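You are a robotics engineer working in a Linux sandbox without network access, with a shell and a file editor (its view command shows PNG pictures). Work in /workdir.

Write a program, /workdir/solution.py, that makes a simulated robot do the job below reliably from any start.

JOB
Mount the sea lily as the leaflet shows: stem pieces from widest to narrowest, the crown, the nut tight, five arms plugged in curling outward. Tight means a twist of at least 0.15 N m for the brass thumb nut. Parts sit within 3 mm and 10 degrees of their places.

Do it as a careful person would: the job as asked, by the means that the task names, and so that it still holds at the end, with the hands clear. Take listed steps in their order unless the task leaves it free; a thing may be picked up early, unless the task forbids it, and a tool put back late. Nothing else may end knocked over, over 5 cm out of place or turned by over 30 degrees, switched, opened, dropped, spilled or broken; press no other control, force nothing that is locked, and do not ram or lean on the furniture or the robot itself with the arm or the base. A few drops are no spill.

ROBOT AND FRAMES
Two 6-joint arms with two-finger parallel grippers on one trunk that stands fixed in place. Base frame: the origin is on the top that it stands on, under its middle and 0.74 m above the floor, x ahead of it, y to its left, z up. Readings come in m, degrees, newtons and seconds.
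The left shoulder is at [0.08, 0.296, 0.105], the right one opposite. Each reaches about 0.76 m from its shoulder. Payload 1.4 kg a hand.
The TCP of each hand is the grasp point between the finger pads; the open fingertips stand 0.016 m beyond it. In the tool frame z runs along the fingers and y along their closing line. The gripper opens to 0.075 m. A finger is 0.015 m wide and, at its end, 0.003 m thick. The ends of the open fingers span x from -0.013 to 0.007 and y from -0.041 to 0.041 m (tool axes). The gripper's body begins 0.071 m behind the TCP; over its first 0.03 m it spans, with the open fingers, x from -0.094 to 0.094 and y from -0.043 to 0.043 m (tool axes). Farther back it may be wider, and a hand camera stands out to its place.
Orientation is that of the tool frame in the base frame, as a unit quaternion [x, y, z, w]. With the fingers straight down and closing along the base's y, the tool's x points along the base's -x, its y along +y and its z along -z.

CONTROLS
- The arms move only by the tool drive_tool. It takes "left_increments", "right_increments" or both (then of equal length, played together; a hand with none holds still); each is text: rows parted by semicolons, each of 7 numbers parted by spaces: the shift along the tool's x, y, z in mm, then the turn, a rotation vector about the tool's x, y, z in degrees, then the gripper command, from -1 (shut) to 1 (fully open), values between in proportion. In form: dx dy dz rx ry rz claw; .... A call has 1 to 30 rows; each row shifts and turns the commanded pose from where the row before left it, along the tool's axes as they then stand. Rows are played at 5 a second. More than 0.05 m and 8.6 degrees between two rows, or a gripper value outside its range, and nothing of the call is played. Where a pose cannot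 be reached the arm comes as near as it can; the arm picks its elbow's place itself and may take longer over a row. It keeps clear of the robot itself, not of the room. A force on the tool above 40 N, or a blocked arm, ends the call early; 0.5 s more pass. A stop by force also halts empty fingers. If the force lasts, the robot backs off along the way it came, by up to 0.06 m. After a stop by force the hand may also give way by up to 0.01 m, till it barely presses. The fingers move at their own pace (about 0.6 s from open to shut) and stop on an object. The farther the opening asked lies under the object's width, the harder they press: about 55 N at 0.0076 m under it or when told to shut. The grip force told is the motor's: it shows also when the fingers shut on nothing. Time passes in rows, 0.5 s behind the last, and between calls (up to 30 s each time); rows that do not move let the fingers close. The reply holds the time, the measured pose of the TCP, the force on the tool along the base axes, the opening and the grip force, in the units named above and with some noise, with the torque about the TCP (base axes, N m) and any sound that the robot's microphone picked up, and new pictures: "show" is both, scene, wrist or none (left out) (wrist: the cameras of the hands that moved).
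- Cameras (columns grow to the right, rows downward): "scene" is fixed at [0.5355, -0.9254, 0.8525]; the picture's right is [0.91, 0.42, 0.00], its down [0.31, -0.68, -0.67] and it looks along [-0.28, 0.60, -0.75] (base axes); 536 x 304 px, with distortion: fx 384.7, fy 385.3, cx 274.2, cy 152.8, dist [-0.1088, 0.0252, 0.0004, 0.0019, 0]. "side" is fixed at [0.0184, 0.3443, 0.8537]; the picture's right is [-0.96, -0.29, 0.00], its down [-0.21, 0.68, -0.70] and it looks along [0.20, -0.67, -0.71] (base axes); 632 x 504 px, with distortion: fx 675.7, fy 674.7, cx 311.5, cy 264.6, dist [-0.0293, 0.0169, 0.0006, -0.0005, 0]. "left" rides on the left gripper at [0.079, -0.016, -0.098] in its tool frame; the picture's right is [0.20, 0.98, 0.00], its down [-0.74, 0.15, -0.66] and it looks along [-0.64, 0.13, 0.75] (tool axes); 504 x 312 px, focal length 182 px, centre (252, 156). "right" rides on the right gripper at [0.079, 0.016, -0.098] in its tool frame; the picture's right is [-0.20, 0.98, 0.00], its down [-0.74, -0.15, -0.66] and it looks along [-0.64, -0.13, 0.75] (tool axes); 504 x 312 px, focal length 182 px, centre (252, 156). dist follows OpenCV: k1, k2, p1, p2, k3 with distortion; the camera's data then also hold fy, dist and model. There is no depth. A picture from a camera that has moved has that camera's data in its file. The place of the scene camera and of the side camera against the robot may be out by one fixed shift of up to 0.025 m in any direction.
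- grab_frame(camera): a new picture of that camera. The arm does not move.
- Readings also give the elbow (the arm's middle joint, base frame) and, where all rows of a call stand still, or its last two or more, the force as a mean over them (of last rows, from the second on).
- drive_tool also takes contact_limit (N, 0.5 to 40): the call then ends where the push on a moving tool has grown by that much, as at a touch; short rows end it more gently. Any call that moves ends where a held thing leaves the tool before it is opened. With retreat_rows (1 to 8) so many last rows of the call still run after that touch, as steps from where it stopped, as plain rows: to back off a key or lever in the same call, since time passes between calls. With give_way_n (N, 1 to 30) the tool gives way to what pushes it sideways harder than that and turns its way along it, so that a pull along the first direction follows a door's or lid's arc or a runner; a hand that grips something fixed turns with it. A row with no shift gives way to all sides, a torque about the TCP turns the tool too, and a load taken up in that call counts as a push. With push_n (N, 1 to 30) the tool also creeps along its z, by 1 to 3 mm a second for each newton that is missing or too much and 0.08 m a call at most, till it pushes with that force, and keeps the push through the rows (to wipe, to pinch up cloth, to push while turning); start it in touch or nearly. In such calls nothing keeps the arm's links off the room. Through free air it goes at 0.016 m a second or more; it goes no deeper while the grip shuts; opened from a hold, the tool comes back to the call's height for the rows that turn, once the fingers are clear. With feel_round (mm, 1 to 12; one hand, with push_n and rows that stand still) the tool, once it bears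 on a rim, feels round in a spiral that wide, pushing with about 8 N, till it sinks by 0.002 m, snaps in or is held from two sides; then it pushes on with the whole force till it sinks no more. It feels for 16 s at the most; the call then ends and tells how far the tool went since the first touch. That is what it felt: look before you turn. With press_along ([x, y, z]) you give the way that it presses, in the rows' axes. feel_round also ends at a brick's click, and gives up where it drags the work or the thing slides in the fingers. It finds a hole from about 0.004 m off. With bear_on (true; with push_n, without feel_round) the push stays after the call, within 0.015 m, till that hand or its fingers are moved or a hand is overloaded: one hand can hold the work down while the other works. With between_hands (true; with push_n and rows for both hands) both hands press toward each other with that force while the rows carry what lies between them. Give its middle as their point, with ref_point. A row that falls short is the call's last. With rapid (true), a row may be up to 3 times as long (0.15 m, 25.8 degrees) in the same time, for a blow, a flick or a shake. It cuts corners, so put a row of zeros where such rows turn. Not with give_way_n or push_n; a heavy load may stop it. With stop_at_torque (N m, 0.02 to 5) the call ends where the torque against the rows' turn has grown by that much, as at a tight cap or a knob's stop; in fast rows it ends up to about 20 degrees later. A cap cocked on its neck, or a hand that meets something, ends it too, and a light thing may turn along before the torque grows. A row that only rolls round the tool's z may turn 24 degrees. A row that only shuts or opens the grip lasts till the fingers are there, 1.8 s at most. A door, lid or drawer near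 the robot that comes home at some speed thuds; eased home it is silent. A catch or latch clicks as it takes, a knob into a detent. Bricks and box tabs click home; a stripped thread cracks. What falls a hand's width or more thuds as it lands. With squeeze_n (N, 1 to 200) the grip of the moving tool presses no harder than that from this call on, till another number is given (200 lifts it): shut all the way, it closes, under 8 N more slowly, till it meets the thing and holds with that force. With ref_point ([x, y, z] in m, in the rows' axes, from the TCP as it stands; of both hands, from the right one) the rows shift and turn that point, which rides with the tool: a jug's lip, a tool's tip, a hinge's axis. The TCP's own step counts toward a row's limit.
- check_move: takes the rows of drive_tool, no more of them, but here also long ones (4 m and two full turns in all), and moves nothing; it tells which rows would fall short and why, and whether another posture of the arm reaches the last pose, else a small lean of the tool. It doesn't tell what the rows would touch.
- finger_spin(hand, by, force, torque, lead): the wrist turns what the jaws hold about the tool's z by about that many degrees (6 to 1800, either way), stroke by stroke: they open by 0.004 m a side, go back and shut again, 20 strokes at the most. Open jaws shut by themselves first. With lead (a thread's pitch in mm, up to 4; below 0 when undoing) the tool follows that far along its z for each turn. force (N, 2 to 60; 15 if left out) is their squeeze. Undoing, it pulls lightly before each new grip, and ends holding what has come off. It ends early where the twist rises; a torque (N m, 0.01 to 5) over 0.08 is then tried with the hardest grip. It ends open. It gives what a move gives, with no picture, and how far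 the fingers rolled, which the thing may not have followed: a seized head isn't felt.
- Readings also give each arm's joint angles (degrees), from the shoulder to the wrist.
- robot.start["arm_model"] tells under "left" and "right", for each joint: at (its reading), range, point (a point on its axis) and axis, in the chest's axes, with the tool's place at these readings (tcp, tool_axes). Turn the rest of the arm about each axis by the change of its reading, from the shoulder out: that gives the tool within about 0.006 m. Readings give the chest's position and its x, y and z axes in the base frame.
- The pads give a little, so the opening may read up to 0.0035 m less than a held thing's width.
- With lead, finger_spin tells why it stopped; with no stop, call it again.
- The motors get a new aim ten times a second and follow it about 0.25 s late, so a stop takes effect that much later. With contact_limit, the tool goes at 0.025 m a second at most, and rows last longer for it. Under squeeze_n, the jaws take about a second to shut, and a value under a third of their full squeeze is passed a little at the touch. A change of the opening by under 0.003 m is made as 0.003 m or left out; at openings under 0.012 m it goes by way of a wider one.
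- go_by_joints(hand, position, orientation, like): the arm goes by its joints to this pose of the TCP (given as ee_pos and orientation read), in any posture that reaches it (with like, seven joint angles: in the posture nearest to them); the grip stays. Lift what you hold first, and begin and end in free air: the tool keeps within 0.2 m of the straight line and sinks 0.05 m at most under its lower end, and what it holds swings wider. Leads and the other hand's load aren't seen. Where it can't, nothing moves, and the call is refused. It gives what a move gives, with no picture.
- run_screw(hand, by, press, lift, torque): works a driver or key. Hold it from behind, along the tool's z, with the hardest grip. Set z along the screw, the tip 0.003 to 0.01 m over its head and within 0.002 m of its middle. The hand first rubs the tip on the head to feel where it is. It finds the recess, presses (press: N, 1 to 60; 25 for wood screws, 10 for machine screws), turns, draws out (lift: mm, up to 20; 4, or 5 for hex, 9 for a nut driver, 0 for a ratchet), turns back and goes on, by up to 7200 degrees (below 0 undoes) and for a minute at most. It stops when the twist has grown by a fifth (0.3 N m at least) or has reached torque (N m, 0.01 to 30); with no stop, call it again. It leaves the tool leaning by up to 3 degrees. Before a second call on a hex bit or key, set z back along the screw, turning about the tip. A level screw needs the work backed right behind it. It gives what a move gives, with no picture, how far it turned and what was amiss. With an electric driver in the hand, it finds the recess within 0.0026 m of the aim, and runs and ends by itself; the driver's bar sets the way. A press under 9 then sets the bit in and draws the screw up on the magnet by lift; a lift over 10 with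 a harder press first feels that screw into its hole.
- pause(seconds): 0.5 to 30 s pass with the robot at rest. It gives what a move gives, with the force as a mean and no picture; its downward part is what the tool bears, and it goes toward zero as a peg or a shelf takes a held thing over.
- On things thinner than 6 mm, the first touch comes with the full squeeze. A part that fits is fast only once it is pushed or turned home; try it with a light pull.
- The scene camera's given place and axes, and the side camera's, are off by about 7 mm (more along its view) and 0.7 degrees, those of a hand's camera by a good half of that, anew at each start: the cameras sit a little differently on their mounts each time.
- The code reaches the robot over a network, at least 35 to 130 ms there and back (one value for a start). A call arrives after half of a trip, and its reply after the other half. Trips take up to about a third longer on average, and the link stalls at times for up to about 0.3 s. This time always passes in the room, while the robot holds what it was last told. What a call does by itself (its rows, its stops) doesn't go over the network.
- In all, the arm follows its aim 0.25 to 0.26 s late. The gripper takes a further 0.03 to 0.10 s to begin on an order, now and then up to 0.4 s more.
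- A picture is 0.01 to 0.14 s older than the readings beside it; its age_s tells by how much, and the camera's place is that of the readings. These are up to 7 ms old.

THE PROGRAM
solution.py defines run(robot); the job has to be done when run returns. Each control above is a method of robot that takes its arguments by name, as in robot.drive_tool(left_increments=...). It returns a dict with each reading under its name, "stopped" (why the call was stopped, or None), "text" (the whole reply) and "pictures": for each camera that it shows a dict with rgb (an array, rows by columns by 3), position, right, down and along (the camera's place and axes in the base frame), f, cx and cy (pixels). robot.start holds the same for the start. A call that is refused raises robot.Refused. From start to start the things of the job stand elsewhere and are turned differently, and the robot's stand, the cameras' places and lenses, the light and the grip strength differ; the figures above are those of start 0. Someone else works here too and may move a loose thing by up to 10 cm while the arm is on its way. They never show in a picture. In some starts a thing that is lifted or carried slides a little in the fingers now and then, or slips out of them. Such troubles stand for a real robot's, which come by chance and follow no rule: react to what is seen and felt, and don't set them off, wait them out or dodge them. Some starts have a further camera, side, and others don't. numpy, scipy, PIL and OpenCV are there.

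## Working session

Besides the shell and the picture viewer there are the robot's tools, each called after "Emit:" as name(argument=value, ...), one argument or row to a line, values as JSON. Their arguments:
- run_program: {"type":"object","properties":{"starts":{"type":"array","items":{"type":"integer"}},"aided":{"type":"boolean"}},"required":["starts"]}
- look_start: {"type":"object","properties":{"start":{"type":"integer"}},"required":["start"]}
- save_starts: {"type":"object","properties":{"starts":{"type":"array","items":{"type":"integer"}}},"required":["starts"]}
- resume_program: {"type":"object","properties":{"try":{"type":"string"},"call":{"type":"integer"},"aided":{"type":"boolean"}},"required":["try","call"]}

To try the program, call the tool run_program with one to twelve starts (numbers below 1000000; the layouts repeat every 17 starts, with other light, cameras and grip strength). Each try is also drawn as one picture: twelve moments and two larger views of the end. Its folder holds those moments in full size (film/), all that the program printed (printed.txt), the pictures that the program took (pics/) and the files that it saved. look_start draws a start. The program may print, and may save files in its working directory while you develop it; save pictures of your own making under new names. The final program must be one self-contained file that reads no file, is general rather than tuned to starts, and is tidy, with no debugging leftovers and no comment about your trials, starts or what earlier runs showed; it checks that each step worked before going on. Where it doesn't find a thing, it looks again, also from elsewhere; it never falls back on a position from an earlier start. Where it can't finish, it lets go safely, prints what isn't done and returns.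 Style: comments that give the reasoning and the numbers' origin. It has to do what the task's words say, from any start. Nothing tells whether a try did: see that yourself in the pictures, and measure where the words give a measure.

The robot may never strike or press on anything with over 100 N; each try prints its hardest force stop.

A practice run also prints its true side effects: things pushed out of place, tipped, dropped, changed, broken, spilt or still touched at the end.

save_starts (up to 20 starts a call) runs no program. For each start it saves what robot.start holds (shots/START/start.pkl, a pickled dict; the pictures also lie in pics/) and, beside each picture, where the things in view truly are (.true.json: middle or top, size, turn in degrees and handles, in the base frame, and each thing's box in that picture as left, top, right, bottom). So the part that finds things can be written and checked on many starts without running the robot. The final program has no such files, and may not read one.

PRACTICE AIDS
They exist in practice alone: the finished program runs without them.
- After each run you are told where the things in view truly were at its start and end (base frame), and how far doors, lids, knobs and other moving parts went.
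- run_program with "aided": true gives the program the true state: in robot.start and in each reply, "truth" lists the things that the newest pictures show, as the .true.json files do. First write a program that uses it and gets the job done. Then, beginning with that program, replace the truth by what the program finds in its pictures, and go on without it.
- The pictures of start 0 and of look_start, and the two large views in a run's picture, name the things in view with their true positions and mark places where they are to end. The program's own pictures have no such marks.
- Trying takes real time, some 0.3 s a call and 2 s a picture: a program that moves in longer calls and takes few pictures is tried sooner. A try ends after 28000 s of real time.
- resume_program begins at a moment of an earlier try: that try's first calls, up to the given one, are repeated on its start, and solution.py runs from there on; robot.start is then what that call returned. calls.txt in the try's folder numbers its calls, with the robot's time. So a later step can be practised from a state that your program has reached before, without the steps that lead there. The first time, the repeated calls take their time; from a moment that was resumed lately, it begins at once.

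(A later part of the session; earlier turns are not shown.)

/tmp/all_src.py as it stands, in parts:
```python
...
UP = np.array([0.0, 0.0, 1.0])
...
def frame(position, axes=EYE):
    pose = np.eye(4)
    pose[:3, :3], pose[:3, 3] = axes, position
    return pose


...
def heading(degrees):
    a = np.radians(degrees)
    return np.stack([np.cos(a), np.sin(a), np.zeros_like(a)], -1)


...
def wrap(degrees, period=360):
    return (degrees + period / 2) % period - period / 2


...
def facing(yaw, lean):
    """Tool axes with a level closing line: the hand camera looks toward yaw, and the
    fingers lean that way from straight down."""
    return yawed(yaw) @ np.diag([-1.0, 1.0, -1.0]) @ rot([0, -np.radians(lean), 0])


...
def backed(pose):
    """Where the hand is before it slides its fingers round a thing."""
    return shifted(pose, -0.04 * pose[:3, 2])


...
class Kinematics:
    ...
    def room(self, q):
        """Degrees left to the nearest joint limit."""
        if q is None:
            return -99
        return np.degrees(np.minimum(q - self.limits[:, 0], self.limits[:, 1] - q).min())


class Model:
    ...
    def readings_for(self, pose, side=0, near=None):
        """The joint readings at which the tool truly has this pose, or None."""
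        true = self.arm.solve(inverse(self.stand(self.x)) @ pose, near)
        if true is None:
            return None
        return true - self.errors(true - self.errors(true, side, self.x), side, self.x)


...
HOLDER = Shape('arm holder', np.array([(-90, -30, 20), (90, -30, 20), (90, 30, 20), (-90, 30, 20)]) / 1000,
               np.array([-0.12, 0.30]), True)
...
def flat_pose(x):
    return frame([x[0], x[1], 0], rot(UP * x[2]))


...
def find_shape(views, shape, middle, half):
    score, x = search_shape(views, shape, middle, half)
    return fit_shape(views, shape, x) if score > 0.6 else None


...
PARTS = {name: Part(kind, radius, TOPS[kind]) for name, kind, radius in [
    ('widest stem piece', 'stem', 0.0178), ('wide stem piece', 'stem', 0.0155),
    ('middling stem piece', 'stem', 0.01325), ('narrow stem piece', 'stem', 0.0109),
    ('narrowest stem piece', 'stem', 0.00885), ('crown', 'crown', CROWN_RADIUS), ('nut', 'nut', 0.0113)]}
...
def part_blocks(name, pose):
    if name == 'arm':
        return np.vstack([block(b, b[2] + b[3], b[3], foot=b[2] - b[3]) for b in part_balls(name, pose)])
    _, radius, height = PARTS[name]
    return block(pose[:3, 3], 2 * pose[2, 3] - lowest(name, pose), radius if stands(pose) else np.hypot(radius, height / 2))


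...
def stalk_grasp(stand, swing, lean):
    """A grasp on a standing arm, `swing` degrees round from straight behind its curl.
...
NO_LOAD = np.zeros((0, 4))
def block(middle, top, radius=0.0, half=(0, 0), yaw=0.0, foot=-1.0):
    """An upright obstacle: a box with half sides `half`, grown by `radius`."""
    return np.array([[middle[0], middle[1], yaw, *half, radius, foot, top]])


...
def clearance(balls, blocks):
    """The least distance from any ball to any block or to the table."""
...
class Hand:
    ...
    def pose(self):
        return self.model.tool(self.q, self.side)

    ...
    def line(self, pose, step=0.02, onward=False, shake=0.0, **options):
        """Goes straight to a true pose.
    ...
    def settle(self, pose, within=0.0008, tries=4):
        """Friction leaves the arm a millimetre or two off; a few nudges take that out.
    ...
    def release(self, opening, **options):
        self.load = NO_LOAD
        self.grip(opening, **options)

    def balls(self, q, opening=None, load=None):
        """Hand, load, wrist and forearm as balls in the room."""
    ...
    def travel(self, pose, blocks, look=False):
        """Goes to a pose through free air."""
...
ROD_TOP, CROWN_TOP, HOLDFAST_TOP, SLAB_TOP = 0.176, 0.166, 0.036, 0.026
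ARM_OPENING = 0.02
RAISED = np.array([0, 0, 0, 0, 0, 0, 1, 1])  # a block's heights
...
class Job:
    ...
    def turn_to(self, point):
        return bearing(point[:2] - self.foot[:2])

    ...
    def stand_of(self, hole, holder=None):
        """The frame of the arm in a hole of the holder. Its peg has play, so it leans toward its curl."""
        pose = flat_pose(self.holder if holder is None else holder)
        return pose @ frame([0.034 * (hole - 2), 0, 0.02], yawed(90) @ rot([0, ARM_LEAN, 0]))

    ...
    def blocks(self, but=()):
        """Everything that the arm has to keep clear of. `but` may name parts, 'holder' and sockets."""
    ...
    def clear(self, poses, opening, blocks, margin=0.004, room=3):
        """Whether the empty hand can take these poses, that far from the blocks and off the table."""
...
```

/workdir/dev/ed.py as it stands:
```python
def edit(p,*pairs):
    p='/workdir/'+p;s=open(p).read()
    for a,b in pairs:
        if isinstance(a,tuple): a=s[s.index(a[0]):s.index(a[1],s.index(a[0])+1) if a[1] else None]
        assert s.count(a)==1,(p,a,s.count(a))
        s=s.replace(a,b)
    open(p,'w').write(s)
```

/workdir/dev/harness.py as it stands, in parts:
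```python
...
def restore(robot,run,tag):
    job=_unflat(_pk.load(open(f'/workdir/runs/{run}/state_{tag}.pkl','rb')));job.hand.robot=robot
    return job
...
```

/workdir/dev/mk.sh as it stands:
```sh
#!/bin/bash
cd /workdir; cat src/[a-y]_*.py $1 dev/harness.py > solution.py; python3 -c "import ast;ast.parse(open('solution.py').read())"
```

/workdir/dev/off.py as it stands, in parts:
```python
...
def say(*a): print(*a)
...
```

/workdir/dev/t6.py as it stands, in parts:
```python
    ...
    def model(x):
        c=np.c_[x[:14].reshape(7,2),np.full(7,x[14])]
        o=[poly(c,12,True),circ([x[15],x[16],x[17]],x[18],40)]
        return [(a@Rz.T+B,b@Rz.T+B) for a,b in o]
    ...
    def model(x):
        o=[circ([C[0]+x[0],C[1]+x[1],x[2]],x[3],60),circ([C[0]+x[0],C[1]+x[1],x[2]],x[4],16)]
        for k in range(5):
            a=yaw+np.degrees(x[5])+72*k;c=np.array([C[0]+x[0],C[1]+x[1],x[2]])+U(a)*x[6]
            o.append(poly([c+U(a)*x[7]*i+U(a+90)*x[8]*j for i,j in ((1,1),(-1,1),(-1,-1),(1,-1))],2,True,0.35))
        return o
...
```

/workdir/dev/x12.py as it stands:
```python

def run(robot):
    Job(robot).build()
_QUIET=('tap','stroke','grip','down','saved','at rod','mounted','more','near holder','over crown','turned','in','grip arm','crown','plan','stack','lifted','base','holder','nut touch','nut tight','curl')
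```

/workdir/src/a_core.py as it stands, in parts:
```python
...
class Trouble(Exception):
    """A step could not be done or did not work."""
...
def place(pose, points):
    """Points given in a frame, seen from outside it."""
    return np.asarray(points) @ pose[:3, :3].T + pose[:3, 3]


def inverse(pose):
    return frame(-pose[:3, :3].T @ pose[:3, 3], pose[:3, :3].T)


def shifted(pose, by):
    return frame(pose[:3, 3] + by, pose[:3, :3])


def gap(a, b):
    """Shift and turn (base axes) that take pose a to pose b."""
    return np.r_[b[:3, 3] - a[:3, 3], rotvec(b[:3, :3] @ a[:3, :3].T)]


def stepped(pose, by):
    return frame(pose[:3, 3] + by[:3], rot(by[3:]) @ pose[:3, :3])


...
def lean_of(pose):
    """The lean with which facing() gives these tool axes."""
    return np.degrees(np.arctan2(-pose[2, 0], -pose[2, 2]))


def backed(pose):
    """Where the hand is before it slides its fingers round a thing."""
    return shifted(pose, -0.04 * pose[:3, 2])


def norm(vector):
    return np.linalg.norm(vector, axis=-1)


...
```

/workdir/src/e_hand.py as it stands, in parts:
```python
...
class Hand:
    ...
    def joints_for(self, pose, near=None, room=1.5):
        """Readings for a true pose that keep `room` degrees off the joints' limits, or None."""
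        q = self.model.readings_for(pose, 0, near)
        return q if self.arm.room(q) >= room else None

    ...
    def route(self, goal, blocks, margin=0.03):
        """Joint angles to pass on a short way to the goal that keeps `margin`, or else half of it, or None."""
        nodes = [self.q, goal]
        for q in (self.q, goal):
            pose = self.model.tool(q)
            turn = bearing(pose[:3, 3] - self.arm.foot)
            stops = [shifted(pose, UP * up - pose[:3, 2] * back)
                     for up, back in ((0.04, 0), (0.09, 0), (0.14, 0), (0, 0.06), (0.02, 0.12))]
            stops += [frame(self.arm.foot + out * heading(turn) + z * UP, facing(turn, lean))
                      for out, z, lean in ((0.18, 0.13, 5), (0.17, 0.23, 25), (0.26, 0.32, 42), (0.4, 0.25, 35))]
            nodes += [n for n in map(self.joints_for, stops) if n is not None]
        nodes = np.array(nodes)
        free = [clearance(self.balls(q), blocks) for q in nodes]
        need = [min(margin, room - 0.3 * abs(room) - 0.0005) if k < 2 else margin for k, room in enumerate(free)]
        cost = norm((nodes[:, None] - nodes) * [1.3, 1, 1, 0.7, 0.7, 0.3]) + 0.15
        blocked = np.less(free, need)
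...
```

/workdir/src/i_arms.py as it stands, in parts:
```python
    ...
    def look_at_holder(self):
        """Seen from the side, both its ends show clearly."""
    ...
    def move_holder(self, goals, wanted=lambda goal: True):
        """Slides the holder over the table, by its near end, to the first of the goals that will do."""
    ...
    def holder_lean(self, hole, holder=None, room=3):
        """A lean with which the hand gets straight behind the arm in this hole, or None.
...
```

```bash
cd /workdir && cat src/i_arms.py; cat /tmp/b.py /tmp/c.py; cat dev/lay.py dev/ed.py
```

```text
    # ---- the holder

    def look_at_holder(self):
        """Seen from the side, both its ends show clearly."""
        self.hand.opening = 0.075
        view = self.look_at(np.r_[self.holder[:2], 0.02], (0.28, 0.24), (50, 40, 60, 30, 20), (45, 50, 40, 55, 35))
        before = self.holder
        self.locate_holder([view])
        say('holder', (self.holder - before) * 1000)
        if self.holder_home is None and len(self.waiting) == 5:
            self.face_holder([self.hand.view])

    def move_holder(self, goals, wanted=lambda goal: True):
        """Slides the holder over the table, by its near end, to the first of the goals that will do."""
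        hand, start = self.hand, flat_pose(self.holder)
        # The base may come to be turned, so the whole circle that it sweeps is kept free.
        others = self.blocks(but=['holder'])
        swept = np.vstack([others, block(self.rod, SLAB_TOP, 0.088)])
        arms = np.vstack([others] + [part_blocks('arm', self.stand_of(hole)) for hole in self.waiting])
        outward = 180 * (start[:3, 0] @ (start[:3, 3] - self.foot) < 0)
        # With an arm in its first hole, only the fingertips get at it, or the gripper would meet the curl.
        grips = [start @ frame(along * heading(outward) + z * UP, facing(outward, lean))
                 for along, z in ((-0.06, 0.018), (-0.087, 0.018), (-0.088, 0.025)) for lean in (20, 33, 38, 46)]
        grips = [g for g in grips if self.clear([g, backed(g)], 0.075, arms)]
        outline = np.array([(x, y, 0.02) for x in np.linspace(-0.09, 0.09, 9) for y in (-0.03, 0.04)])
        for goal in goals if grips else ():
            stops = [flat_pose(x) for x in np.linspace(self.holder, goal, 7)]
            room = [clearance(np.c_[place(s, outline), 0 * outline[:, 0]], swept) for s in stops]
            if min(room) < min(0.012, room[0] - 0.001, room[-1] - 0.001 if len(goals) == 1 else 1) or not wanted(goal):
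                continue
            grip = next((g for g in grips if self.clear([s @ inverse(start) @ g for s in stops], 0.075, others)), None)
            if grip is not None:
                break
        else:
            return False
        say('drag', self.holder, goal, place(inverse(start), grip[:3, 3]), lean_of(grip))
        hand.opening = 0.075
        hand.travel(backed(grip), self.blocks())
        hand.line(grip, 0.01)
        hand.settle(grip, 0.0015)
        hand.grip(0)
        if abs(hand.width - 0.059) > 0.004:
            raise Trouble('the fingers did not get the holder')
        held, first = inverse(start) @ hand.pose, self.holder
        steps = int(max(norm(goal[:2] - first[:2]) / 0.008, abs(goal[2] - first[2]) / 0.05)) + 1
        self.wring(lambda k: shifted(flat_pose(first + (goal - first) * k / steps) @ held, 0.002 * UP), 0, steps, 1)
        hand.settle(flat_pose(goal) @ held, 0.002)
        say('dragged', hand.width, hand.force)
        self.holder = np.array(goal)
        hand.release(0.075)
        hand.line(backed(hand.pose))
        self.look_at_holder()
        return True

    def draw_holder_near(self):
        """Brings the arms that are left to where the hand gets straight behind them."""
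        moves = product(np.arange(-0.22, 0.01, 0.02), np.arange(-0.1, 0.07, 0.02), np.radians(np.arange(-60, 21, 10)))
        goals = [self.holder + move for move in sorted(moves, key=lambda m: norm(np.multiply(m, [1, 2, 0.15])))]
        ends = {max(self.waiting), min(self.waiting)}
        before = self.holder
        if self.move_holder(goals, lambda goal: all(self.holder_lean(hole, goal, 7) for hole in ends)):
            self.holder_home = before if self.holder_home is None else self.holder_home

    def return_holder(self, again):
        for _ in range(3):
            if self.holder_home is None or norm((self.holder - self.holder_home) * [1, 1, 0.1]) < 0.015:
                return
            self.look_at_holder()
            if not self.move_holder([self.holder_home]):
                break
        raise Trouble('the holder is not back in its place')

    # ---- the arms

    def holder_lean(self, hole, holder=None, room=3):
        """A lean with which the hand gets straight behind the arm in this hole, or None.

        From any other side the pads would twist the curved stalk, and the holder with it.
        """
        for lean in (42, 47, 37, 52):
            grasp = stalk_grasp(self.stand_of(hole, holder), 0, lean)
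            if self.clear([grasp, backed(grasp), shifted(grasp, 0.035 * UP)], ARM_OPENING, self.blocks(but=['holder']), room=room):
                return lean
        return None

    def next_arm(self):
        """The nearest arm in the holder, and the lean to grasp it with."""
        hole = min(self.waiting, key=lambda h: norm(self.stand_of(h)[:3, 3] - self.foot))
        if self.holder_lean(hole) is None:
            self.draw_holder_near()
        if self.holder_lean(hole) is None:
            raise Trouble('an arm is out of reach')
        return hole, self.holder_lean(hole)

    def take_arm(self, hole, lean):
        """Draws an arm out of the holder. False if the holder has been moved."""
        hand, before = self.hand, self.holder
        hand.opening, self.last_seen = ARM_OPENING, self.stand_of(hole)[:3, 3]
        view = hand.travel(backed(stalk_grasp(self.stand_of(hole), 0, lean)), self.blocks(), look=True)
        self.locate_holder([view])
        say('near holder', (self.holder - before) * 1000)
        if norm((self.holder - before) * [1, 1, 0.1]) > 0.006 or hand.view is not view:
            return False
        grasp = stalk_grasp(self.stand_of(hole), 0, lean)
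        hand.line(grasp, 0.008)
        hand.settle(grasp, 0.0006)
        hand.grip(0, look=True)
        say('grip arm', hole, lean, hand.width, (inverse(hand.pose) @ self.stand_of(hole))[:3, 3] * 1000)
        if not 0.004 < hand.width < 0.009:
            raise Trouble('the fingers did not get the arm')
        holder = fit_shape([hand.view], HOLDER, self.holder)
        stand, first = self.stand_of(hole, holder), hand.pose
        self.carry('arm', stand, stalk_grasp(stand, 0, lean))
        self.waiting.remove(hole)
        # A leaning peg wedges in its hole and takes the holder along, so the arm is first set straight.
        straight = stand @ frame(-PEG / 2 * UP, rot([0, -ARM_LEAN, 0])) @ frame(PEG / 2 * UP) @ inverse(stand) @ first
        hand.line(straight)
        hand.line(shifted(straight, 0.019 * UP), 0.003, onward=True, shake=0.5, look=True)
        holder = fit_shape([hand.view], HOLDER, self.holder)
        say('lifted', None if holder is None else (holder - self.holder) * 1000, truth(self, 'holder'))
        if holder is None or norm(holder[:2] - self.holder[:2]) > 0.004:
            hand.line(straight, 0.003, onward=True, shake=0.5)
            hand.release(ARM_OPENING)
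            self.waiting.append(hole)
            raise Trouble('the holder came up with the arm')
        hand.line(shifted(straight, 0.035 * UP), 0.01, onward=True)
        return True

    @property
    def free(self):
        return [k for k in range(5) if k not in self.plugged]

    def look_at_crown(self):
        """Finds base and crown anew. The crown's turn shows in its free sockets; if all are hidden, it stays as reckoned."""
        self.hand.opening, before = ARM_OPENING, self.base
        self.base = self.locate(SLAB, before, [self.look_at(self.rod + 0.07 * UP, (0.3, 0.33, 0.26), (0, -20, 20, -40, 40), (42, 50, 58))])
        top = self.rod + CROWN_TOP * UP
        say('base', (self.base - before) * [1000, 1000, 57.3], truth(self, 'base'))

        def shown(eye):
            if self.crown is None:
                return self.free
            hiding = np.vstack([[*top + 0.006 * UP, 0.0115]] + [part_balls('arm', self.socket_of(k)) for k in self.plugged])
            return [k for k in self.free if in_sight(self.socket_of(k)[:3, 3], eye, hiding, 0.0025)]

        if self.crown is not None:
            self.crown = np.r_[self.base[:2], self.crown[2]]
        for twists in ((0, 15, -15, 30, -30, 45, -45, 60, -60), (45, 30, 60), (-45, -30, -60)) if self.free else ():
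            view = self.look_at(top, (0.18, 0.21, 0.24), twists, (42, 50, 58), liked=shown)
            if view is not None:
                crown, share = fit_crown(view, top, None if self.crown is None else self.crown[2], shown(view.eye) or self.free)
                say('crown', shown(view.eye), (crown[:2] - self.base[:2]) * 1000, np.degrees(crown[2]), None if self.crown is None else np.degrees(crown[2] - self.crown[2]), share, truth(self, 'crown'))
                if share > 0.6 and shown(view.eye) and norm(crown[:2] - self.base[:2]) < 0.003:
                    self.crown = crown
                    return
        if self.crown is None:
            raise Trouble('could not make out the sockets of the crown')

    def socket_for(self, held):
        """The free socket in which an arm that is held so can be plugged best, or None."""
        poses = {k: self.socket_of(k) @ inverse(held) for k in self.free}
        for k, pose in sorted(poses.items(), key=lambda item: abs(self.twist_of(item[1]) - 12)):
            if self.clear([pose, shifted(pose, 0.03 * UP), self.way_out(pose)], ARM_OPENING, self.blocks(), 0.001):
                return k
        return None

    @staticmethod
    def way_out(pose):
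        return shifted(pose, 0.03 * UP - 0.03 * pose[:3, 2])

    def turn_wanted(self):
        """By how much the crown is still to be turned. That is always clockwise, which cannot undo the nut.

        Under the nut the crown may turn by itself or take the base along; then the base has to come
        full circle. Else the crown ends as the leaflet has it.
        """
        base = np.degrees(self.base[2] - self.base_home[2])
        crown = np.degrees(self.crown[2] - self.base[2]) + 90
        if self.free:
            return -360
        if not -18 < wrap(base) < 10:
            return -(base % 360)
        return 0 if self.base_turns or abs(wrap(crown, 72)) < 7 else -(crown % 72) - 3

    def turn_possible(self, pose, most):
        """How far the hand can swing clockwise round the rod from this pose."""
        axis, blocks, by = frame(self.rod), self.blocks(but=range(5)), 0
        while by > most:
            then = axis @ frame([0, 0, 0], yawed(max(by - 4, most))) @ inverse(axis) @ pose
            if self.twist_of(then) < -44 or not self.clear([then, self.way_out(then)], ARM_OPENING, blocks):
                break
            by = max(by - 4, most)
        return by

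    def turn_and_leave(self):
        """Turns the crown by the plugged arm that the hand holds, and lets go."""
        hand = self.hand
        by, first, before = self.turn_possible(hand.pose, self.turn_wanted()), hand.pose, self.base[2]
        if by < -3:
            # A base that turns along creeps by a few millimetres each time, so it is led back.
            astray = (self.base_home - self.base)[:2]
            self.swing_round(self.crown, by, np.clip(astray, by / 8000, -by / 8000) * (self.base_turns and norm(astray) < 0.04))
        turned = wrap(bearing(hand.pose[:3, 1]) - bearing(first[:3, 1]))
        say('turned', by, turned, hand.force, hand.reply['right_wrist_torque'])
        self.crown = self.crown + [0, 0, np.radians(turned + min(8, -turned / 3))]  # the peg's play and the pads give that much
        hand.release(ARM_OPENING)
        hand.line(self.way_out(hand.pose), 0.008, look=True)
        self.look_at_crown()
        if turned < -25:
            self.base_turns = wrap(np.degrees(self.base[2] - before)) < turned / 2

    def turn_crown(self):
        """Takes hold of a plugged arm to turn the crown on."""
        hand, best = self.hand, (-3, None, None)
        for swing, k, lean in product((0, 180, 150, -150, 120, -120), self.plugged, (42, 52)):
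            grasp = stalk_grasp(self.socket_of(k), swing, lean)
            if self.clear([grasp, backed(grasp), self.way_out(grasp)], ARM_OPENING, self.blocks(but=[k]), 0.001):
                best = min(best, (self.turn_possible(grasp, self.turn_wanted()), k, grasp), key=lambda b: b[0])
            if best[0] <= max(-30, self.turn_wanted()):
                break
        _, k, grasp = best
        if grasp is None:
            raise Trouble('found no hold to turn the crown by')
        hand.opening = ARM_OPENING
        hand.travel(self.way_out(grasp), self.blocks())
        hand.line(grasp, 0.008)
        hand.settle(grasp, 0.001)
        hand.grip(0)
        say('regrip', k, hand.width)
        if hand.width < 0.004:
            raise Trouble('the fingers did not get the arm')
        self.turn_and_leave()

    def plug(self, k):
        hand, socket = self.hand, self.socket_of(k)
        tip, mouth = place(self.held, -PEG * UP), socket[:3, 3]
        axes = (socket @ inverse(self.held))[:3, :3]
        hand.travel(frame(mouth + 0.025 * UP - axes @ tip, axes), self.blocks(), look=True)
        self.last_seen = self.rod
        # A touch beside the socket tells whether the arm has slid down in the fingers.
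        beside = 0.007 * socket[:3, 1] * (1 if (k + 1) % 5 in self.free else -1)
        hand.line(frame(mouth + beside + 0.012 * UP - axes @ tip, axes), 0.008)
        slid = hand.touch(tip, mouth + beside + 0.01 * UP, 0.016) - CROWN_TOP
        say('over crown', hand.width, self.twist_of(hand.pose), 'slid', slid * 1000)
        tip = tip - slid * axes[2]
        hand.settle(frame(mouth + 0.003 * UP - axes @ tip, axes), 0.0006)
        if not hand.feed(tip, mouth + 0.003 * UP, CROWN_TOP - 0.006):
            raise Trouble('an arm does not go into its socket')
        aim = hand.model.tool(hand.aim, hand.side)
        home = shifted(aim, (CROWN_TOP - PEG - 0.006 - place(aim, tip)[2]) * UP)
        hand.line(home, 0.002, onward=True, shake=0.6)
        depth = CROWN_TOP - place(hand.pose, tip)[2]
        say('in', (place(hand.pose, tip) - mouth) * 1000, hand.force)
        hand.line(shifted(home, 0.005 * UP), onward=True)
        if not PEG - 0.003 < depth < PEG + 0.0035:
            raise Trouble('an arm does not sit in its socket')
        self.plugged.append(k)
        hand.load = NO_LOAD

    def plug_arm(self, again):
        """Brings one more arm to the crown, and turns that on so that the next socket comes within reach."""
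        count = len(self.plugged)
        if again or self.crown is None:
            self.look_at_crown()
            self.look_at_holder()
        for _ in range(12):
            hole, lean = self.next_arm()
            stand = self.stand_of(hole)
            k = self.socket_for(inverse(stalk_grasp(stand, 0, lean)) @ stand)
            if k is None:
                self.turn_crown()
            elif self.take_arm(hole, lean):
                self.plug(k)
                return self.turn_and_leave()
        raise Trouble('an arm could not be brought to the crown')

    def square_up(self, again):
        for _ in range(10):
            if again:
                self.look_at_crown()
            if not self.turn_wanted():
                return
            self.turn_crown()
        raise Trouble('the base is not turned back')

    # ---- the whole job

    def back_off(self):
        """Frees the hand after a step has failed. What it holds is set down on the table."""
        hand = self.hand
        if len(hand.load):
            hand.line(shifted(hand.pose, 0.03 * UP), 0.008, shake=0.5)
            lean = lean_of(hand.pose)
            goals = (self.spot_for(self.carried, self.held, lean - less) for less in (0, 10, 20))
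            goal = next((goal for goal in goals if goal is not None), None)
            if goal is not None:
                self.put_down(goal)
                self.last_seen = self.loose.pop(self.carried)[:3, 3]
                return
        hand.release(max(hand.width + 0.012, ARM_OPENING))
        if clearance(hand.balls(hand.q), self.blocks()) < 0.012:
            ways = [self.way_out(hand.pose), shifted(hand.pose, 0.03 * UP), backed(hand.pose), shifted(hand.pose, 0.012 * UP)]
            hand.line(next((way for way in ways if hand.joints_for(way, hand.q) is not None), hand.pose), 0.008)
        hand.robot.pause(seconds=3)  # what has fallen may still roll

    def attempt(self, step, *what):
        for tries in range(4):
            try:
                return step(*what, tries > 0)
            except Trouble as trouble:
                say('TROUBLE', trouble)
                save(self, 'trouble%d' % len(self.hand.robot.log))
                self.back_off()
                if tries == 3:
                    raise

    def build(self):
        self.survey()
        say('base', self.base, 'holder', self.holder, len(self.loose), len(self.easel))
        save(self, 'survey')
        for name in list(PARTS)[:-1]:
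            self.attempt(self.mount, name)
        save(self, 'nut')
        self.attempt(self.screw_nut)
        save(self, 'tight')
        self.finish()

    def finish(self):
        self.base_home = self.base
        while self.free:
            self.attempt(self.plug_arm)
            save(self, 'arm%d' % len(self.plugged))
        self.attempt(self.square_up)
        self.attempt(self.return_holder)
        self.hand.travel(self.polar(0.25, -60, 0.15, 45, 0), self.blocks())
        say('DONE', np.degrees(wrap(self.base[2] - self.base_home[2], 2 * np.pi)), wrap(np.degrees(self.crown[2] - self.base[2]) + 90, 72))
exec(open('/workdir/dev/off.py').read())
print(len(hand_balls(0.03)),[(l,round(1000*float(low_grip(facing(0,l))),1)) for l in (-40,-38,-35,-30,0,14,42,46,48)])
for run in ['022_start%d'%k for k in range(6)]+['024_start%d'%k for k in range(6,14)]+['030_start%d'%k for k in (14,15,16)]:
    job=restore(None,run,'survey');hand=job.hand;job.loose={};job.mounted=list(PARTS);job.plugged=[];job.holder_home=None
    job.holder=find_shape(job.views,HOLDER,job.foot+0.48*heading(-18),0.24)
    job.holder[2] = np.radians(job.turn_to(job.holder) + wrap(np.degrees(job.holder[2]) - job.turn_to(job.holder), 180))
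    job.waiting=list(range(5))
    leans=[job.holder_lean(h) for h in range(5)];print(run,leans,end=' ')
    if None in leans:
        job.waiting=list(range(leans.index(None),5));t=time.time()
        try: job.draw_holder_near();print('none')
        except AttributeError as e: print('   %.1f'%(time.time()-t))
    else: print()
exec(open('/workdir/dev/off.py').read())
for run,tag in (('030_start5','trouble387'),('029_start0','tight')):
    self=job=restore(None,run,tag);hand=job.hand
    start = flat_pose(self.holder);others = self.blocks(but=['holder'])
    arms = np.vstack([part_blocks('arm', self.stand_of(hole)) for hole in self.waiting])
    outward = 180 * (start[:3, 0] @ (start[:3, 3] - self.foot) < 0)
    for along in (-0.06,-0.087,-0.092):
        for lean in (33,40,44,48,50):
            g=start @ frame(along * heading(outward) + low_grip(facing(0, lean)) * UP, facing(outward, lean))
            B=hand_balls(0.075);W=np.c_[place(g,B[:,:3]),B[:,3]]+[0,0,0.1,0]
            c=[clearance(w[None],arms+0.1*RAISED) for w in W]
            print(along,lean,'%.0f'%(g[2,3]*1000),'%.1f'%(1000*min(c)),B[np.argmin(c)]*1000,job.clear([g],0.075,others),job.clear([backed(g)],0.075,others))
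import json,glob,numpy as np
def layout(s):
    T={}
    arms=[]
    for f in glob.glob(f'/workdir/shots/{s}/pics/*.true.json'):
        for t in json.load(open(f))['things']:
            if t['name']=='feathery arm':
                if t['centre'] not in [a['centre'] for a in arms]: arms.append(t)
            else: T[t['name']]=t
    return T,arms
if __name__=='__main__':
  for s in range(17):
    T,arms=layout(s)
    def pr(n):
        if n not in T: return '  none  '
        c=T[n]['centre']; r=np.hypot(c[0]-.06,c[1]+.3); a=np.degrees(np.arctan2(c[1]+.3,c[0]-.06))
        return '%3.0f/%4.0f'%(r*1000,a)
    print('%2d'%s,*[pr(n) for n in ['widest stem piece','wide stem piece','middling stem piece','narrow stem piece','narrowest stem piece','sea lily crown','brass thumb nut','sea lily base','arm holder']],'by %d'%T['sea lily base']['yaw'],'curl',arms[0]['yaw'] if arms else None, len(arms),'side' if glob.glob(f'shots/{s}/pics/*side.png') else '',sep='|')
def edit(p,*pairs):
    p='/workdir/'+p;s=open(p).read()
    for a,b in pairs:
        if isinstance(a,tuple): a=s[s.index(a[0]):s.index(a[1],s.index(a[0])+1) if a[1] else None]
        assert s.count(a)==1,(p,a,s.count(a))
        s=s.replace(a,b)
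    open(p,'w').write(s)
```

```bash
cd /workdir && dev/mk.sh dev/x12.py; python3 dev/lay.py; time python3 /tmp/b.py; ls runs | tail -20
```

```text
 0|110/  21|278/  51|121/  70|129/ -44|290/  40|349/ -43|217/ -34|273/   8|490/ -19|by -54|curl|67.0|5|side
 1|200/  22|259/  54|143/  57|195/  51|313/  30|377/ -38|273/ -27|298/  -1|482/ -21|by -45|curl|53.0|5|side
 2|174/ -21| 94/  29|124/  73|131/ -42|255/  44|384/ -38|262/ -36|301/   0|451/ -23|by -53|curl|47.0|5|side
 3|147/  19|301/  47|182/  71|152/  -8|239/  40|342/ -35|209/ -16|308/   3|521/ -19|by -60|curl|54.0|5|side
 4| 98/  14|266/  51|176/  85|195/ -23|181/  50|328/ -43|183/ -43|283/  11|472/ -19|by -32|curl|15.0|5|side
 5|112/ -25|294/  22|187/  50|267/ -39|156/   7|468/ -30|328/ -41|327/ -10|  none  |by -72|curl|75.0|5|side
 6|104/  18|232/  36|214/  70|113/ -30|239/  50|307/ -37|216/ -34|282/   9|467/ -22|by -44|curl|22.0|5|side
 7|133/  24|327/  42|217/  72|106/ -33|201/  46|407/ -31|296/ -26|309/   8|480/ -16|by -62|curl|70.0|5|side
 8|109/  13|238/  66|129/  47|158/ -13|215/  51|354/ -25|243/ -40|262/  10|494/ -15|by -37|curl|58.0|5|side
 9|103/  43|214/  53|138/  66|139/ -28|102/ -11|250/ -45|361/ -25|264/   5|520/ -19|by -8|curl|55.0|5|side
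10| 83/  27|245/  44|269/  71|210/ -31|164/  42|368/ -31|276/ -21|284/  10|525/ -14|by -64|curl|17.0|5|side
11|158/ -37|272/  37|124/  45|224/ -26|254/  47|372/ -38|299/ -29|317/   6|464/ -20|by -25|curl|23.0|5|side
12|167/ -23|339/  46|123/  68|105/   6|204/  47|416/ -29|246/ -32|309/   4|532/ -17|by -78|curl|34.0|5|side
13|126/  23|246/  63|188/  78|227/ -41|201/  29|402/ -34|233/ -27|269/   5|483/ -17|by -42|curl|73.0|5|side
14|237/ -45|269/  12|216/  49|150/ -24|267/ -20|412/ -34|295/ -32|363/  -7|556/ -18|by -31|curl|77.0|5|side
15|141/  13|157/  66|223/  56|205/ -40|218/  33|437/ -38|291/ -38|305/  -2|551/ -23|by -40|curl|9.0|5|side
16| 94/ -39|216/  66|188/  22|159/ -48|219/  33|377/ -34|212/ -21|278/  -2|472/ -22|by -39|curl|42.0|5|side
102 [(-40, 20.2), (-38, 19.0), (-35, 19.1), (-30, 19.1), (0, 17.2), (14, 17.9), (42, 17.0), (46, 16.6), (48, 20.6)]
022_start0 [None, None, None, None, None] none
022_start1 [42, 42, 42, None, None] none
022_start2 [42, 42, 42, 42, 47] 
022_start3 [42, 42, None, None, None] drag [ 0.55 -0.47 -0.64] [ 0.53 -0.47 -0.99] [-0.06 -0.    0.02] 33.0
   1.0
022_start4 [42, 42, 42, 42, 42] 
022_start5 [None, None, None, None, None] none
024_start6 [42, 42, 42, 42, 42] 
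024_start7 [37, None, None, None, None] drag [ 0.5  -0.44 -0.35] [ 0.46 -0.44 -0.7 ] [-0.09 -0.    0.02] 33.0
   0.7
024_start8 [42, 42, 42, None, None] drag [ 0.53 -0.43 -0.57] [ 0.51 -0.43 -0.75] [-0.06  0.    0.02] 20.0
   0.3
024_start9 [42, 42, None, None, None] drag [ 0.55 -0.48 -0.63] [ 0.53 -0.48 -0.98] [-0.06 -0.    0.02] 33.0
   0.7
024_start10 [42, 42, 42, 42, 42] 
024_start11 [42, 42, 42, 42, 42] 
024_start12 [42, 42, 42, 42, None] drag [ 0.56 -0.47 -1.  ] [ 0.54 -0.47 -1.  ] [-0.06 -0.    0.02] 19.999999999999996
   0.2
024_start13 [37, None, None, None, None] drag [ 0.5  -0.43 -0.3 ] [ 0.5  -0.43 -0.82] [-0.09  0.    0.03] 33.0
   1.0
030_start14 [None, None, None, None, None] none
030_start15 [42, 42, 42, 42, 47] 
030_start16 [42, 42, 42, 42, 42] 
024_start13
024_start6
024_start7
024_start8
024_start9
025_start6
026_start6
027_start8
028_start0
028_start11
028_start13
028_start5
029_start0
030_start11
030_start14
030_start15
030_start16
030_start5
030_start8
031_start16
real	0m11.557s
user	0m11.213s
sys	0m0.126s
```

View /workdir/start0/pics/000_side.png

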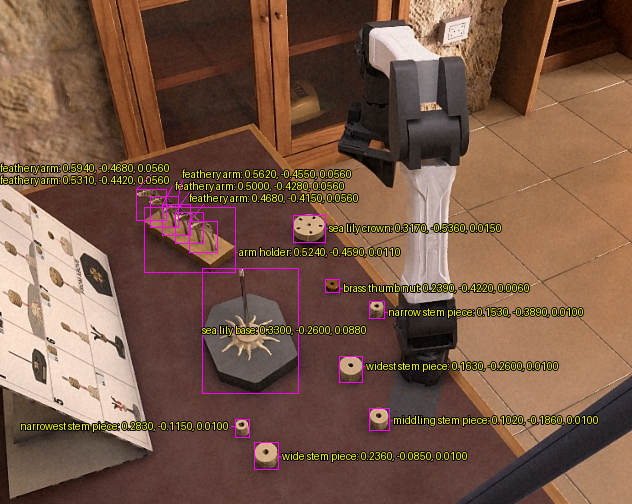

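```bash
cd /workdir && cat > /tmp/d.py <<'E'
exec(open('/workdir/dev/off.py').read())
for run,w in (('022_start0',0),('022_start1',3),('022_start5',0),('030_start14',0)):
    self=job=restore(None,run,'survey');hand=job.hand;job.loose={};job.mounted=list(PARTS);job.plugged=[];job.holder_home=None
    job.holder=find_shape(job.views,HOLDER,job.foot+0.48*heading(-18),0.24)
    job.holder[2] = np.radians(job.turn_to(job.holder) + wrap(np.degrees(job.holder[2]) - job.turn_to(job.holder), 180))
    job.waiting=list(range(w,5))
    start = flat_pose(self.holder);others = self.blocks(but=['holder'])
    arms = np.vstack([part_blocks('arm', self.stand_of(hole)) for hole in self.waiting])
    print(run,self.holder,self.base,'holder rel radial',np.degrees(job.holder[2]) - job.turn_to(job.holder))
    for along,z in ((-0.06,0.018),(-0.087,0.018),(-0.088,0.025)):
        for lean in (20,33,38,46):
            g=start @ frame(along * heading(0) + z * UP, facing(0, lean))
            out=[]
            for p in (g,backed(g)):
                q=hand.model.readings_for(p)
                B=hand.balls(q,0.075,NO_LOAD)+[0,0,0.1,0]
                c=[clearance(w[None],arms+0.1*RAISED) for w in B];d=[clearance(w[None],others+0.1*RAISED) for w in B]
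                out.append('room %.0f arms %.1f (%d) others %.1f (%d)'%(hand.arm.room(q),1000*min(c),np.argmin(c),1000*min(d),np.argmin(d)))
            print('  ',along,z,lean,*out,sep=' | ')
E
python3 /tmp/d.py
```

```text
022_start0 [ 0.52 -0.45 -0.39] [ 0.33 -0.26  5.34] holder rel radial -4.151485400940146
   | -0.06 | 0.018 | 20 | room 47 arms -11.7 (97) others 40.2 (0) | room 41 arms -6.6 (70) others 64.4 (0)
   | -0.06 | 0.018 | 33 | room 67 arms -7.4 (76) others 12.8 (0) | room 62 arms -8.2 (66) others 39.9 (0)
   | -0.06 | 0.018 | 38 | room 61 arms -5.5 (76) others 3.0 (0) | room 59 arms -4.7 (66) others 27.1 (0)
   | -0.06 | 0.018 | 46 | room 51 arms -8.2 (78) others -7.6 (0) | room 48 arms 5.2 (66) others 6.0 (0)
   | -0.087 | 0.018 | 20 | room 50 arms -7.4 (80) others 32.8 (0) | room 43 arms -2.6 (66) others 49.8 (0)
   | -0.087 | 0.018 | 33 | room 60 arms -6.1 (78) others 6.2 (0) | room 59 arms 14.1 (72) others 39.7 (0)
   | -0.087 | 0.018 | 38 | room 54 arms -1.0 (78) others -4.4 (0) | room 52 arms 21.0 (66) others 27.1 (0)
   | -0.087 | 0.018 | 46 | room 45 arms 5.6 (80) others -21.8 (0) | room 42 arms 31.6 (66) others 6.1 (0)
   | -0.088 | 0.025 | 20 | room 48 arms -3.7 (78) others 39.6 (0) | room 42 arms -1.7 (66) others 48.2 (0)
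   | -0.088 | 0.025 | 33 | room 60 arms -3.1 (78) others 13.2 (0) | room 60 arms 15.3 (66) others 46.7 (0)
   | -0.088 | 0.025 | 38 | room 55 arms 0.0 (72) others 2.6 (0) | room 53 arms 22.0 (66) others 34.1 (0)
   | -0.088 | 0.025 | 46 | room 45 arms 7.1 (72) others -14.8 (0) | room 43 arms 32.5 (66) others 13.1 (0)
022_start1 [ 0.49 -0.47 -0.64] [ 0.33 -0.3   5.52] holder rel radial -14.879155248469342
   | -0.06 | 0.018 | 20 | room 53 arms 22.8 (80) others 22.3 (0) | room 46 arms 50.4 (80) others 1.3 (0)
   | -0.06 | 0.018 | 33 | room 62 arms 45.0 (80) others 5.7 (0) | room 62 arms 77.7 (80) others -3.0 (0)
   | -0.06 | 0.018 | 38 | room 57 arms 54.0 (80) others -4.4 (0) | room 55 arms 87.9 (80) others -8.4 (0)
   | -0.06 | 0.018 | 46 | room 48 arms 68.3 (80) others -21.8 (0) | room 45 arms 104.0 (80) others -13.6 (0)
   | -0.087 | 0.018 | 20 | room 55 arms 49.0 (80) others 0.3 (0) | room 48 arms 72.7 (80) others -8.6 (0)
   | -0.087 | 0.018 | 33 | room 56 arms 71.2 (80) others -10.5 (0) | room 56 arms 101.6 (80) others -9.9 (0)
   | -0.087 | 0.018 | 38 | room 51 arms 80.2 (80) others -13.4 (0) | room 50 arms 112.4 (80) others -10.3 (0)
   | -0.087 | 0.018 | 46 | room 42 arms 94.6 (80) others -25.3 (0) | room 40 arms 129.2 (80) others -9.3 (0)
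   | -0.088 | 0.025 | 20 | room 53 arms 50.8 (80) others 0.8 (0) | room 46 arms 77.0 (80) others -15.6 (0)
   | -0.088 | 0.025 | 33 | room 57 arms 73.5 (80) others -8.7 (0) | room 57 arms 105.5 (80) others -10.7 (1)
   | -0.088 | 0.025 | 38 | room 51 arms 82.6 (80) others -12.4 (0) | room 51 arms 116.1 (80) others -7.8 (0)
   | -0.088 | 0.025 | 46 | room 43 arms 96.9 (80) others -23.8 (0) | room 41 arms 132.5 (80) others -6.8 (0)
022_start5 [ 0.65 -0.48 -0.26] [ 0.38 -0.36  5.02] holder rel radial 1.9844944933228135Traceback (most recent call last):
  File "/tmp/d.py", line 16, in <module>
    B=hand.balls(q,0.075,NO_LOAD)+[0,0,0.1,0]
      ~~~~~~~~~~^^^^^^^^^^^^^^^^^
  File "/tmp/all_src.py", line 976, in balls
    pose, _, at = self.arm.chain(q + self.model.errors(q, 0, self.model.x))
                                     ~~~~~~~~~~~~~~~~~^^^^^^^^^^^^^^^^^^^^
  File "/tmp/all_src.py", line 193, in errors
    pose, axes, at = self.arm.chain(q)
                     ~~~~~~~~~~~~~~^^^
  File "/tmp/all_src.py", line 120, in chain
    turn = turn @ rot(self.axes[k] * (q[k] - self.zero[k]))
                                      ~^^^
TypeError: 'NoneType' object is not subscriptable
```

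```bash
cd /workdir && cat > /tmp/e.py <<'E'
exec(open('dev/ed.py').read())
edit('src/i_arms.py',(('    def move_holder(self','    def return_holder'),'''    def holds_on_holder(self, turn):
        """(grasp, that grasp as seen from the holder after the turn, opening) for turning it by so many degrees.

        The fingers go round its near end. While an arm stands in the way of that, they take that arm instead:
        the pads then twist its curved stalk, and so the holder, until they are straight behind it.
        """
        start = flat_pose(self.holder)
        outward = 180 * (start[:3, 0] @ (start[:3, 3] - self.foot) < 0)
        for along, lean in product((-0.06, -0.085), (20, 33, 8)):
            grip = frame(along * heading(outward) + 0.019 * UP, facing(outward, lean))
            yield start @ grip, grip, 0.075
        for lean in (42, 50) if self.waiting else ():
            stand = self.stand_of(self.nearest_hole())
            yield stalk_grasp(stand, -turn, lean), inverse(start) @ stalk_grasp(stand, 0, lean), ARM_OPENING

    def plan_slide(self, goals, wanted):
        """The first of the goals to which the holder can be slid, and a hold for that; or None."""
        others = self.blocks(but=['holder'])
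        swept = np.vstack([others, block(self.rod, SLAB_TOP, 0.088)]) if self.free else others  # the base may yet turn
        outline = np.array([(x, y, 0.02) for x in np.linspace(-0.09, 0.09, 9) for y in (-0.03, 0.04)])

        @lru_cache(None)
        def holds(turn):
            def free(grasp, opening):
                arms = [part_blocks('arm', self.stand_of(hole)) for hole in self.waiting
                        if opening > ARM_OPENING or hole != self.nearest_hole()]
                return self.clear([grasp, backed(grasp, 0.025)], opening, np.vstack([others, *arms]))
            return [(grasp, grip, opening) for grasp, grip, opening in self.holds_on_holder(turn) if free(grasp, opening)]

        for goal in goals:
            stops = [flat_pose(x) for x in np.linspace(self.holder, goal, 5)]
            room = [clearance(np.c_[place(s, outline), 0 * outline[:, 0]], swept) for s in stops]
            if min(room) < min(0.012 if self.free else -0.01, room[0] - 0.001) or not wanted(goal):
                continue
            for grasp, grip, opening in holds(round(np.degrees(goal[2] - self.holder[2]))):
                way = gap(grasp, stops[-1] @ grip)
                poses = [stepped(grasp, way * share) for share in (1, 0.25, 0.5, 0.75)]
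                if self.clear([*poses, backed(poses[0], 0.025)], opening, others):
                    return goal, grasp, poses[0], opening
        return None

    def slide_holder(self, goals, wanted=lambda goal: True):
        """Slides the holder over the table to the first of the goals that will do. False if none will."""
        hand, plan = self.hand, self.plan_slide(goals, wanted)
        if plan is None:
            return False
        goal, grasp, end, hand.opening = plan
        say('drag', self.holder, goal, hand.opening, lean_of(grasp))
        hand.travel(backed(grasp, 0.025), self.blocks())
        hand.line(grasp, 0.008)
        hand.settle(grasp, 0.001)
        hand.grip(0)
        if hand.width < plan[-1] - 0.02 or hand.width < 0.004:
            raise Trouble('the fingers did not get the holder')
        self.holder_home = self.holder if self.holder_home is None else self.holder_home
        hand.line(shifted(end, 0.001 * UP), 0.005)
        hand.settle(end, 0.002)
        say('dragged', hand.width, hand.force)
        self.holder = np.array(goal)
        hand.release(plan[-1])
        hand.line(backed(hand.pose, 0.025))
        self.look_at_holder()
        return True

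    def draw_holder_near(self):
        """Brings the arms that are left, or at least the next one, to where the hand gets straight behind them."""
        moves = product(np.arange(-0.22, 0.01, 0.02), np.arange(-0.1, 0.07, 0.02), np.radians(np.arange(-60, 21, 10)))
        goals = [self.holder + move for move in sorted(moves, key=lambda m: norm(np.multiply(m, [1, 2, 0.15])))]
        return any(self.slide_holder(goals, lambda goal: all(self.holder_lean(hole, goal, 8) for hole in holes))
                   for holes in ({max(self.waiting), min(self.waiting)}, {self.nearest_hole()}))

'''),
('if not self.move_holder([self.holder_home]):','if not self.slide_holder([self.holder_home]):'),
(('    def next_arm(self)','    def take_arm'),'''    def nearest_hole(self):
        return min(self.waiting, key=lambda hole: norm(self.stand_of(hole)[:3, 3] - self.foot))

    def next_arm(self):
        """The nearest arm in the holder, and the lean to grasp it with."""
        for _ in range(4):
            lean = self.holder_lean(self.nearest_hole())
            if lean is not None:
                return self.nearest_hole(), lean
            if not self.draw_holder_near():
                break
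        raise Trouble('an arm is out of reach')

'''))
edit('src/a_core.py',('''def backed(pose):
    """Where the hand is before it slides its fingers round a thing."""
    return shifted(pose, -0.04 * pose[:3, 2])''','''def backed(pose, by=0.04):
    """Where the hand is before it slides its fingers round a thing."""
    return shifted(pose, -by * pose[:3, 2])'''))
E
python3 /tmp/e.py; time python3 /tmp/b.py
```

```text
102 [(-40, 20.2), (-38, 19.0), (-35, 19.1), (-30, 19.1), (0, 17.2), (14, 17.9), (42, 17.0), (46, 16.6), (48, 20.6)]
022_start0 [None, None, None, None, None] drag [ 0.52 -0.45 -0.39] [ 0.5  -0.43 -0.74] 0.02 42.0
   0.9
022_start1 [42, 42, 42, None, None] drag [ 0.49 -0.47 -0.64] [ 0.49 -0.47 -0.81] 0.075 20.0Traceback (most recent call last):
  File "/tmp/b.py", line 11, in <module>
    try: job.draw_holder_near();print('none')
         ~~~~~~~~~~~~~~~~~~~~^^
  File "/tmp/all_src.py", line 1627, in draw_holder_near
    return any(self.slide_holder(goals, lambda goal: all(self.holder_lean(hole, goal, 8) for hole in holes))
               for holes in ({max(self.waiting), min(self.waiting)}, {self.nearest_hole()}))
  File "/tmp/all_src.py", line 1627, in <genexpr>
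    return any(self.slide_holder(goals, lambda goal: all(self.holder_lean(hole, goal, 8) for hole in holes))
               ~~~~~~~~~~~~~~~~~^^^^^^^^^^^^^^^^^^^^^^^^^^^^^^^^^^^^^^^^^^^^^^^^^^^^^^^^^^^^^^^^^^^^^^^^^^^^
  File "/tmp/all_src.py", line 1607, in slide_holder
    hand.travel(backed(grasp, 0.025), self.blocks())
    ~~~~~~~~~~~^^^^^^^^^^^^^^^^^^^^^^^^^^^^^^^^^^^^^
  File "/tmp/all_src.py", line 1044, in travel
    raise Trouble('found no clear way for the arm')
Trouble: found no clear way for the arm

real	0m2.780s
user	0m2.639s
sys	0m0.095s
```

```bash
cd /workdir && cat > /tmp/e.py <<'E'
exec(open('dev/ed.py').read())
edit('src/e_hand.py',('''            stops = [shifted(pose, UP * up - pose[:3, 2] * back)
                     for up, back in ((0.04, 0), (0.09, 0), (0.14, 0), (0, 0.06), (0.02, 0.12))]''',
'''            stops = [shifted(pose, UP * up - pose[:3, 2] * back + pose[:3, 1] * aside) for up, back, aside in (
                (0.04, 0, 0), (0.09, 0, 0), (0.14, 0, 0), (0, 0.06, 0), (0.02, 0.12, 0), (0.07, 0, 0.07), (0.07, 0, -0.07))]'''))
edit('src/i_arms.py',('''                return self.clear([grasp, backed(grasp, 0.025)], opening, np.vstack([others, *arms]))
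''','''                return (self.clear([grasp, backed(grasp, 0.025)], opening, np.vstack([others, *arms]))
                        and self.hand.route(self.hand.joints_for(backed(grasp, 0.025)), self.blocks()) is not None)
'''))
E
python3 /tmp/e.py; time python3 /tmp/b.py
```

```text
102 [(-40, 20.2), (-38, 19.0), (-35, 19.1), (-30, 19.1), (0, 17.2), (14, 17.9), (42, 17.0), (46, 16.6), (48, 20.6)]
022_start0 [None, None, None, None, None] drag [ 0.52 -0.45 -0.39] [ 0.5  -0.43 -0.74] 0.02 42.0
   1.1
022_start1 [42, 42, 42, None, None] drag [ 0.49 -0.47 -0.64] [ 0.49 -0.47 -0.81] 0.075 20.0
   0.7
022_start2 [42, 42, 42, 42, 47] 
022_start3 [42, 42, None, None, None] drag [ 0.55 -0.47 -0.64] [ 0.53 -0.47 -0.99] 0.075 33.0
   1.3
022_start4 [42, 42, 42, 42, 42] 
022_start5 [None, None, None, None, None] drag [ 0.65 -0.48 -0.26] [ 0.57 -0.46 -1.14] 0.02 41.99999999999999
   8.7
024_start6 [42, 42, 42, 42, 42] 
024_start7 [37, None, None, None, None] drag [ 0.5  -0.44 -0.35] [ 0.48 -0.44 -0.7 ] 0.02 42.0
   0.8
024_start8 [42, 42, 42, None, None] drag [ 0.53 -0.43 -0.57] [ 0.51 -0.43 -0.75] 0.075 20.0
   0.9
024_start9 [42, 42, None, None, None] drag [ 0.55 -0.48 -0.63] [ 0.53 -0.48 -0.98] 0.075 33.0
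   1.2
024_start10 [42, 42, 42, 42, 42] 
024_start11 [42, 42, 42, 42, 42] 
024_start12 [42, 42, 42, 42, None] drag [ 0.56 -0.47 -1.  ] [ 0.54 -0.47 -1.  ] 0.075 19.999999999999996
   1.2
024_start13 [37, None, None, None, None] drag [ 0.5  -0.43 -0.3 ] [ 0.5  -0.41 -0.64] 0.02 42.00000000000001
   1.1
030_start14 [None, None, None, None, None] drag [ 0.59 -0.47 -0.22] [ 0.59 -0.45 -1.1 ] 0.02 42.0
   3.1
030_start15 [42, 42, 42, 42, 47] 
030_start16 [42, 42, 42, 42, 42] 
real	0m27.571s
user	0m26.963s
sys	0m0.166s
```

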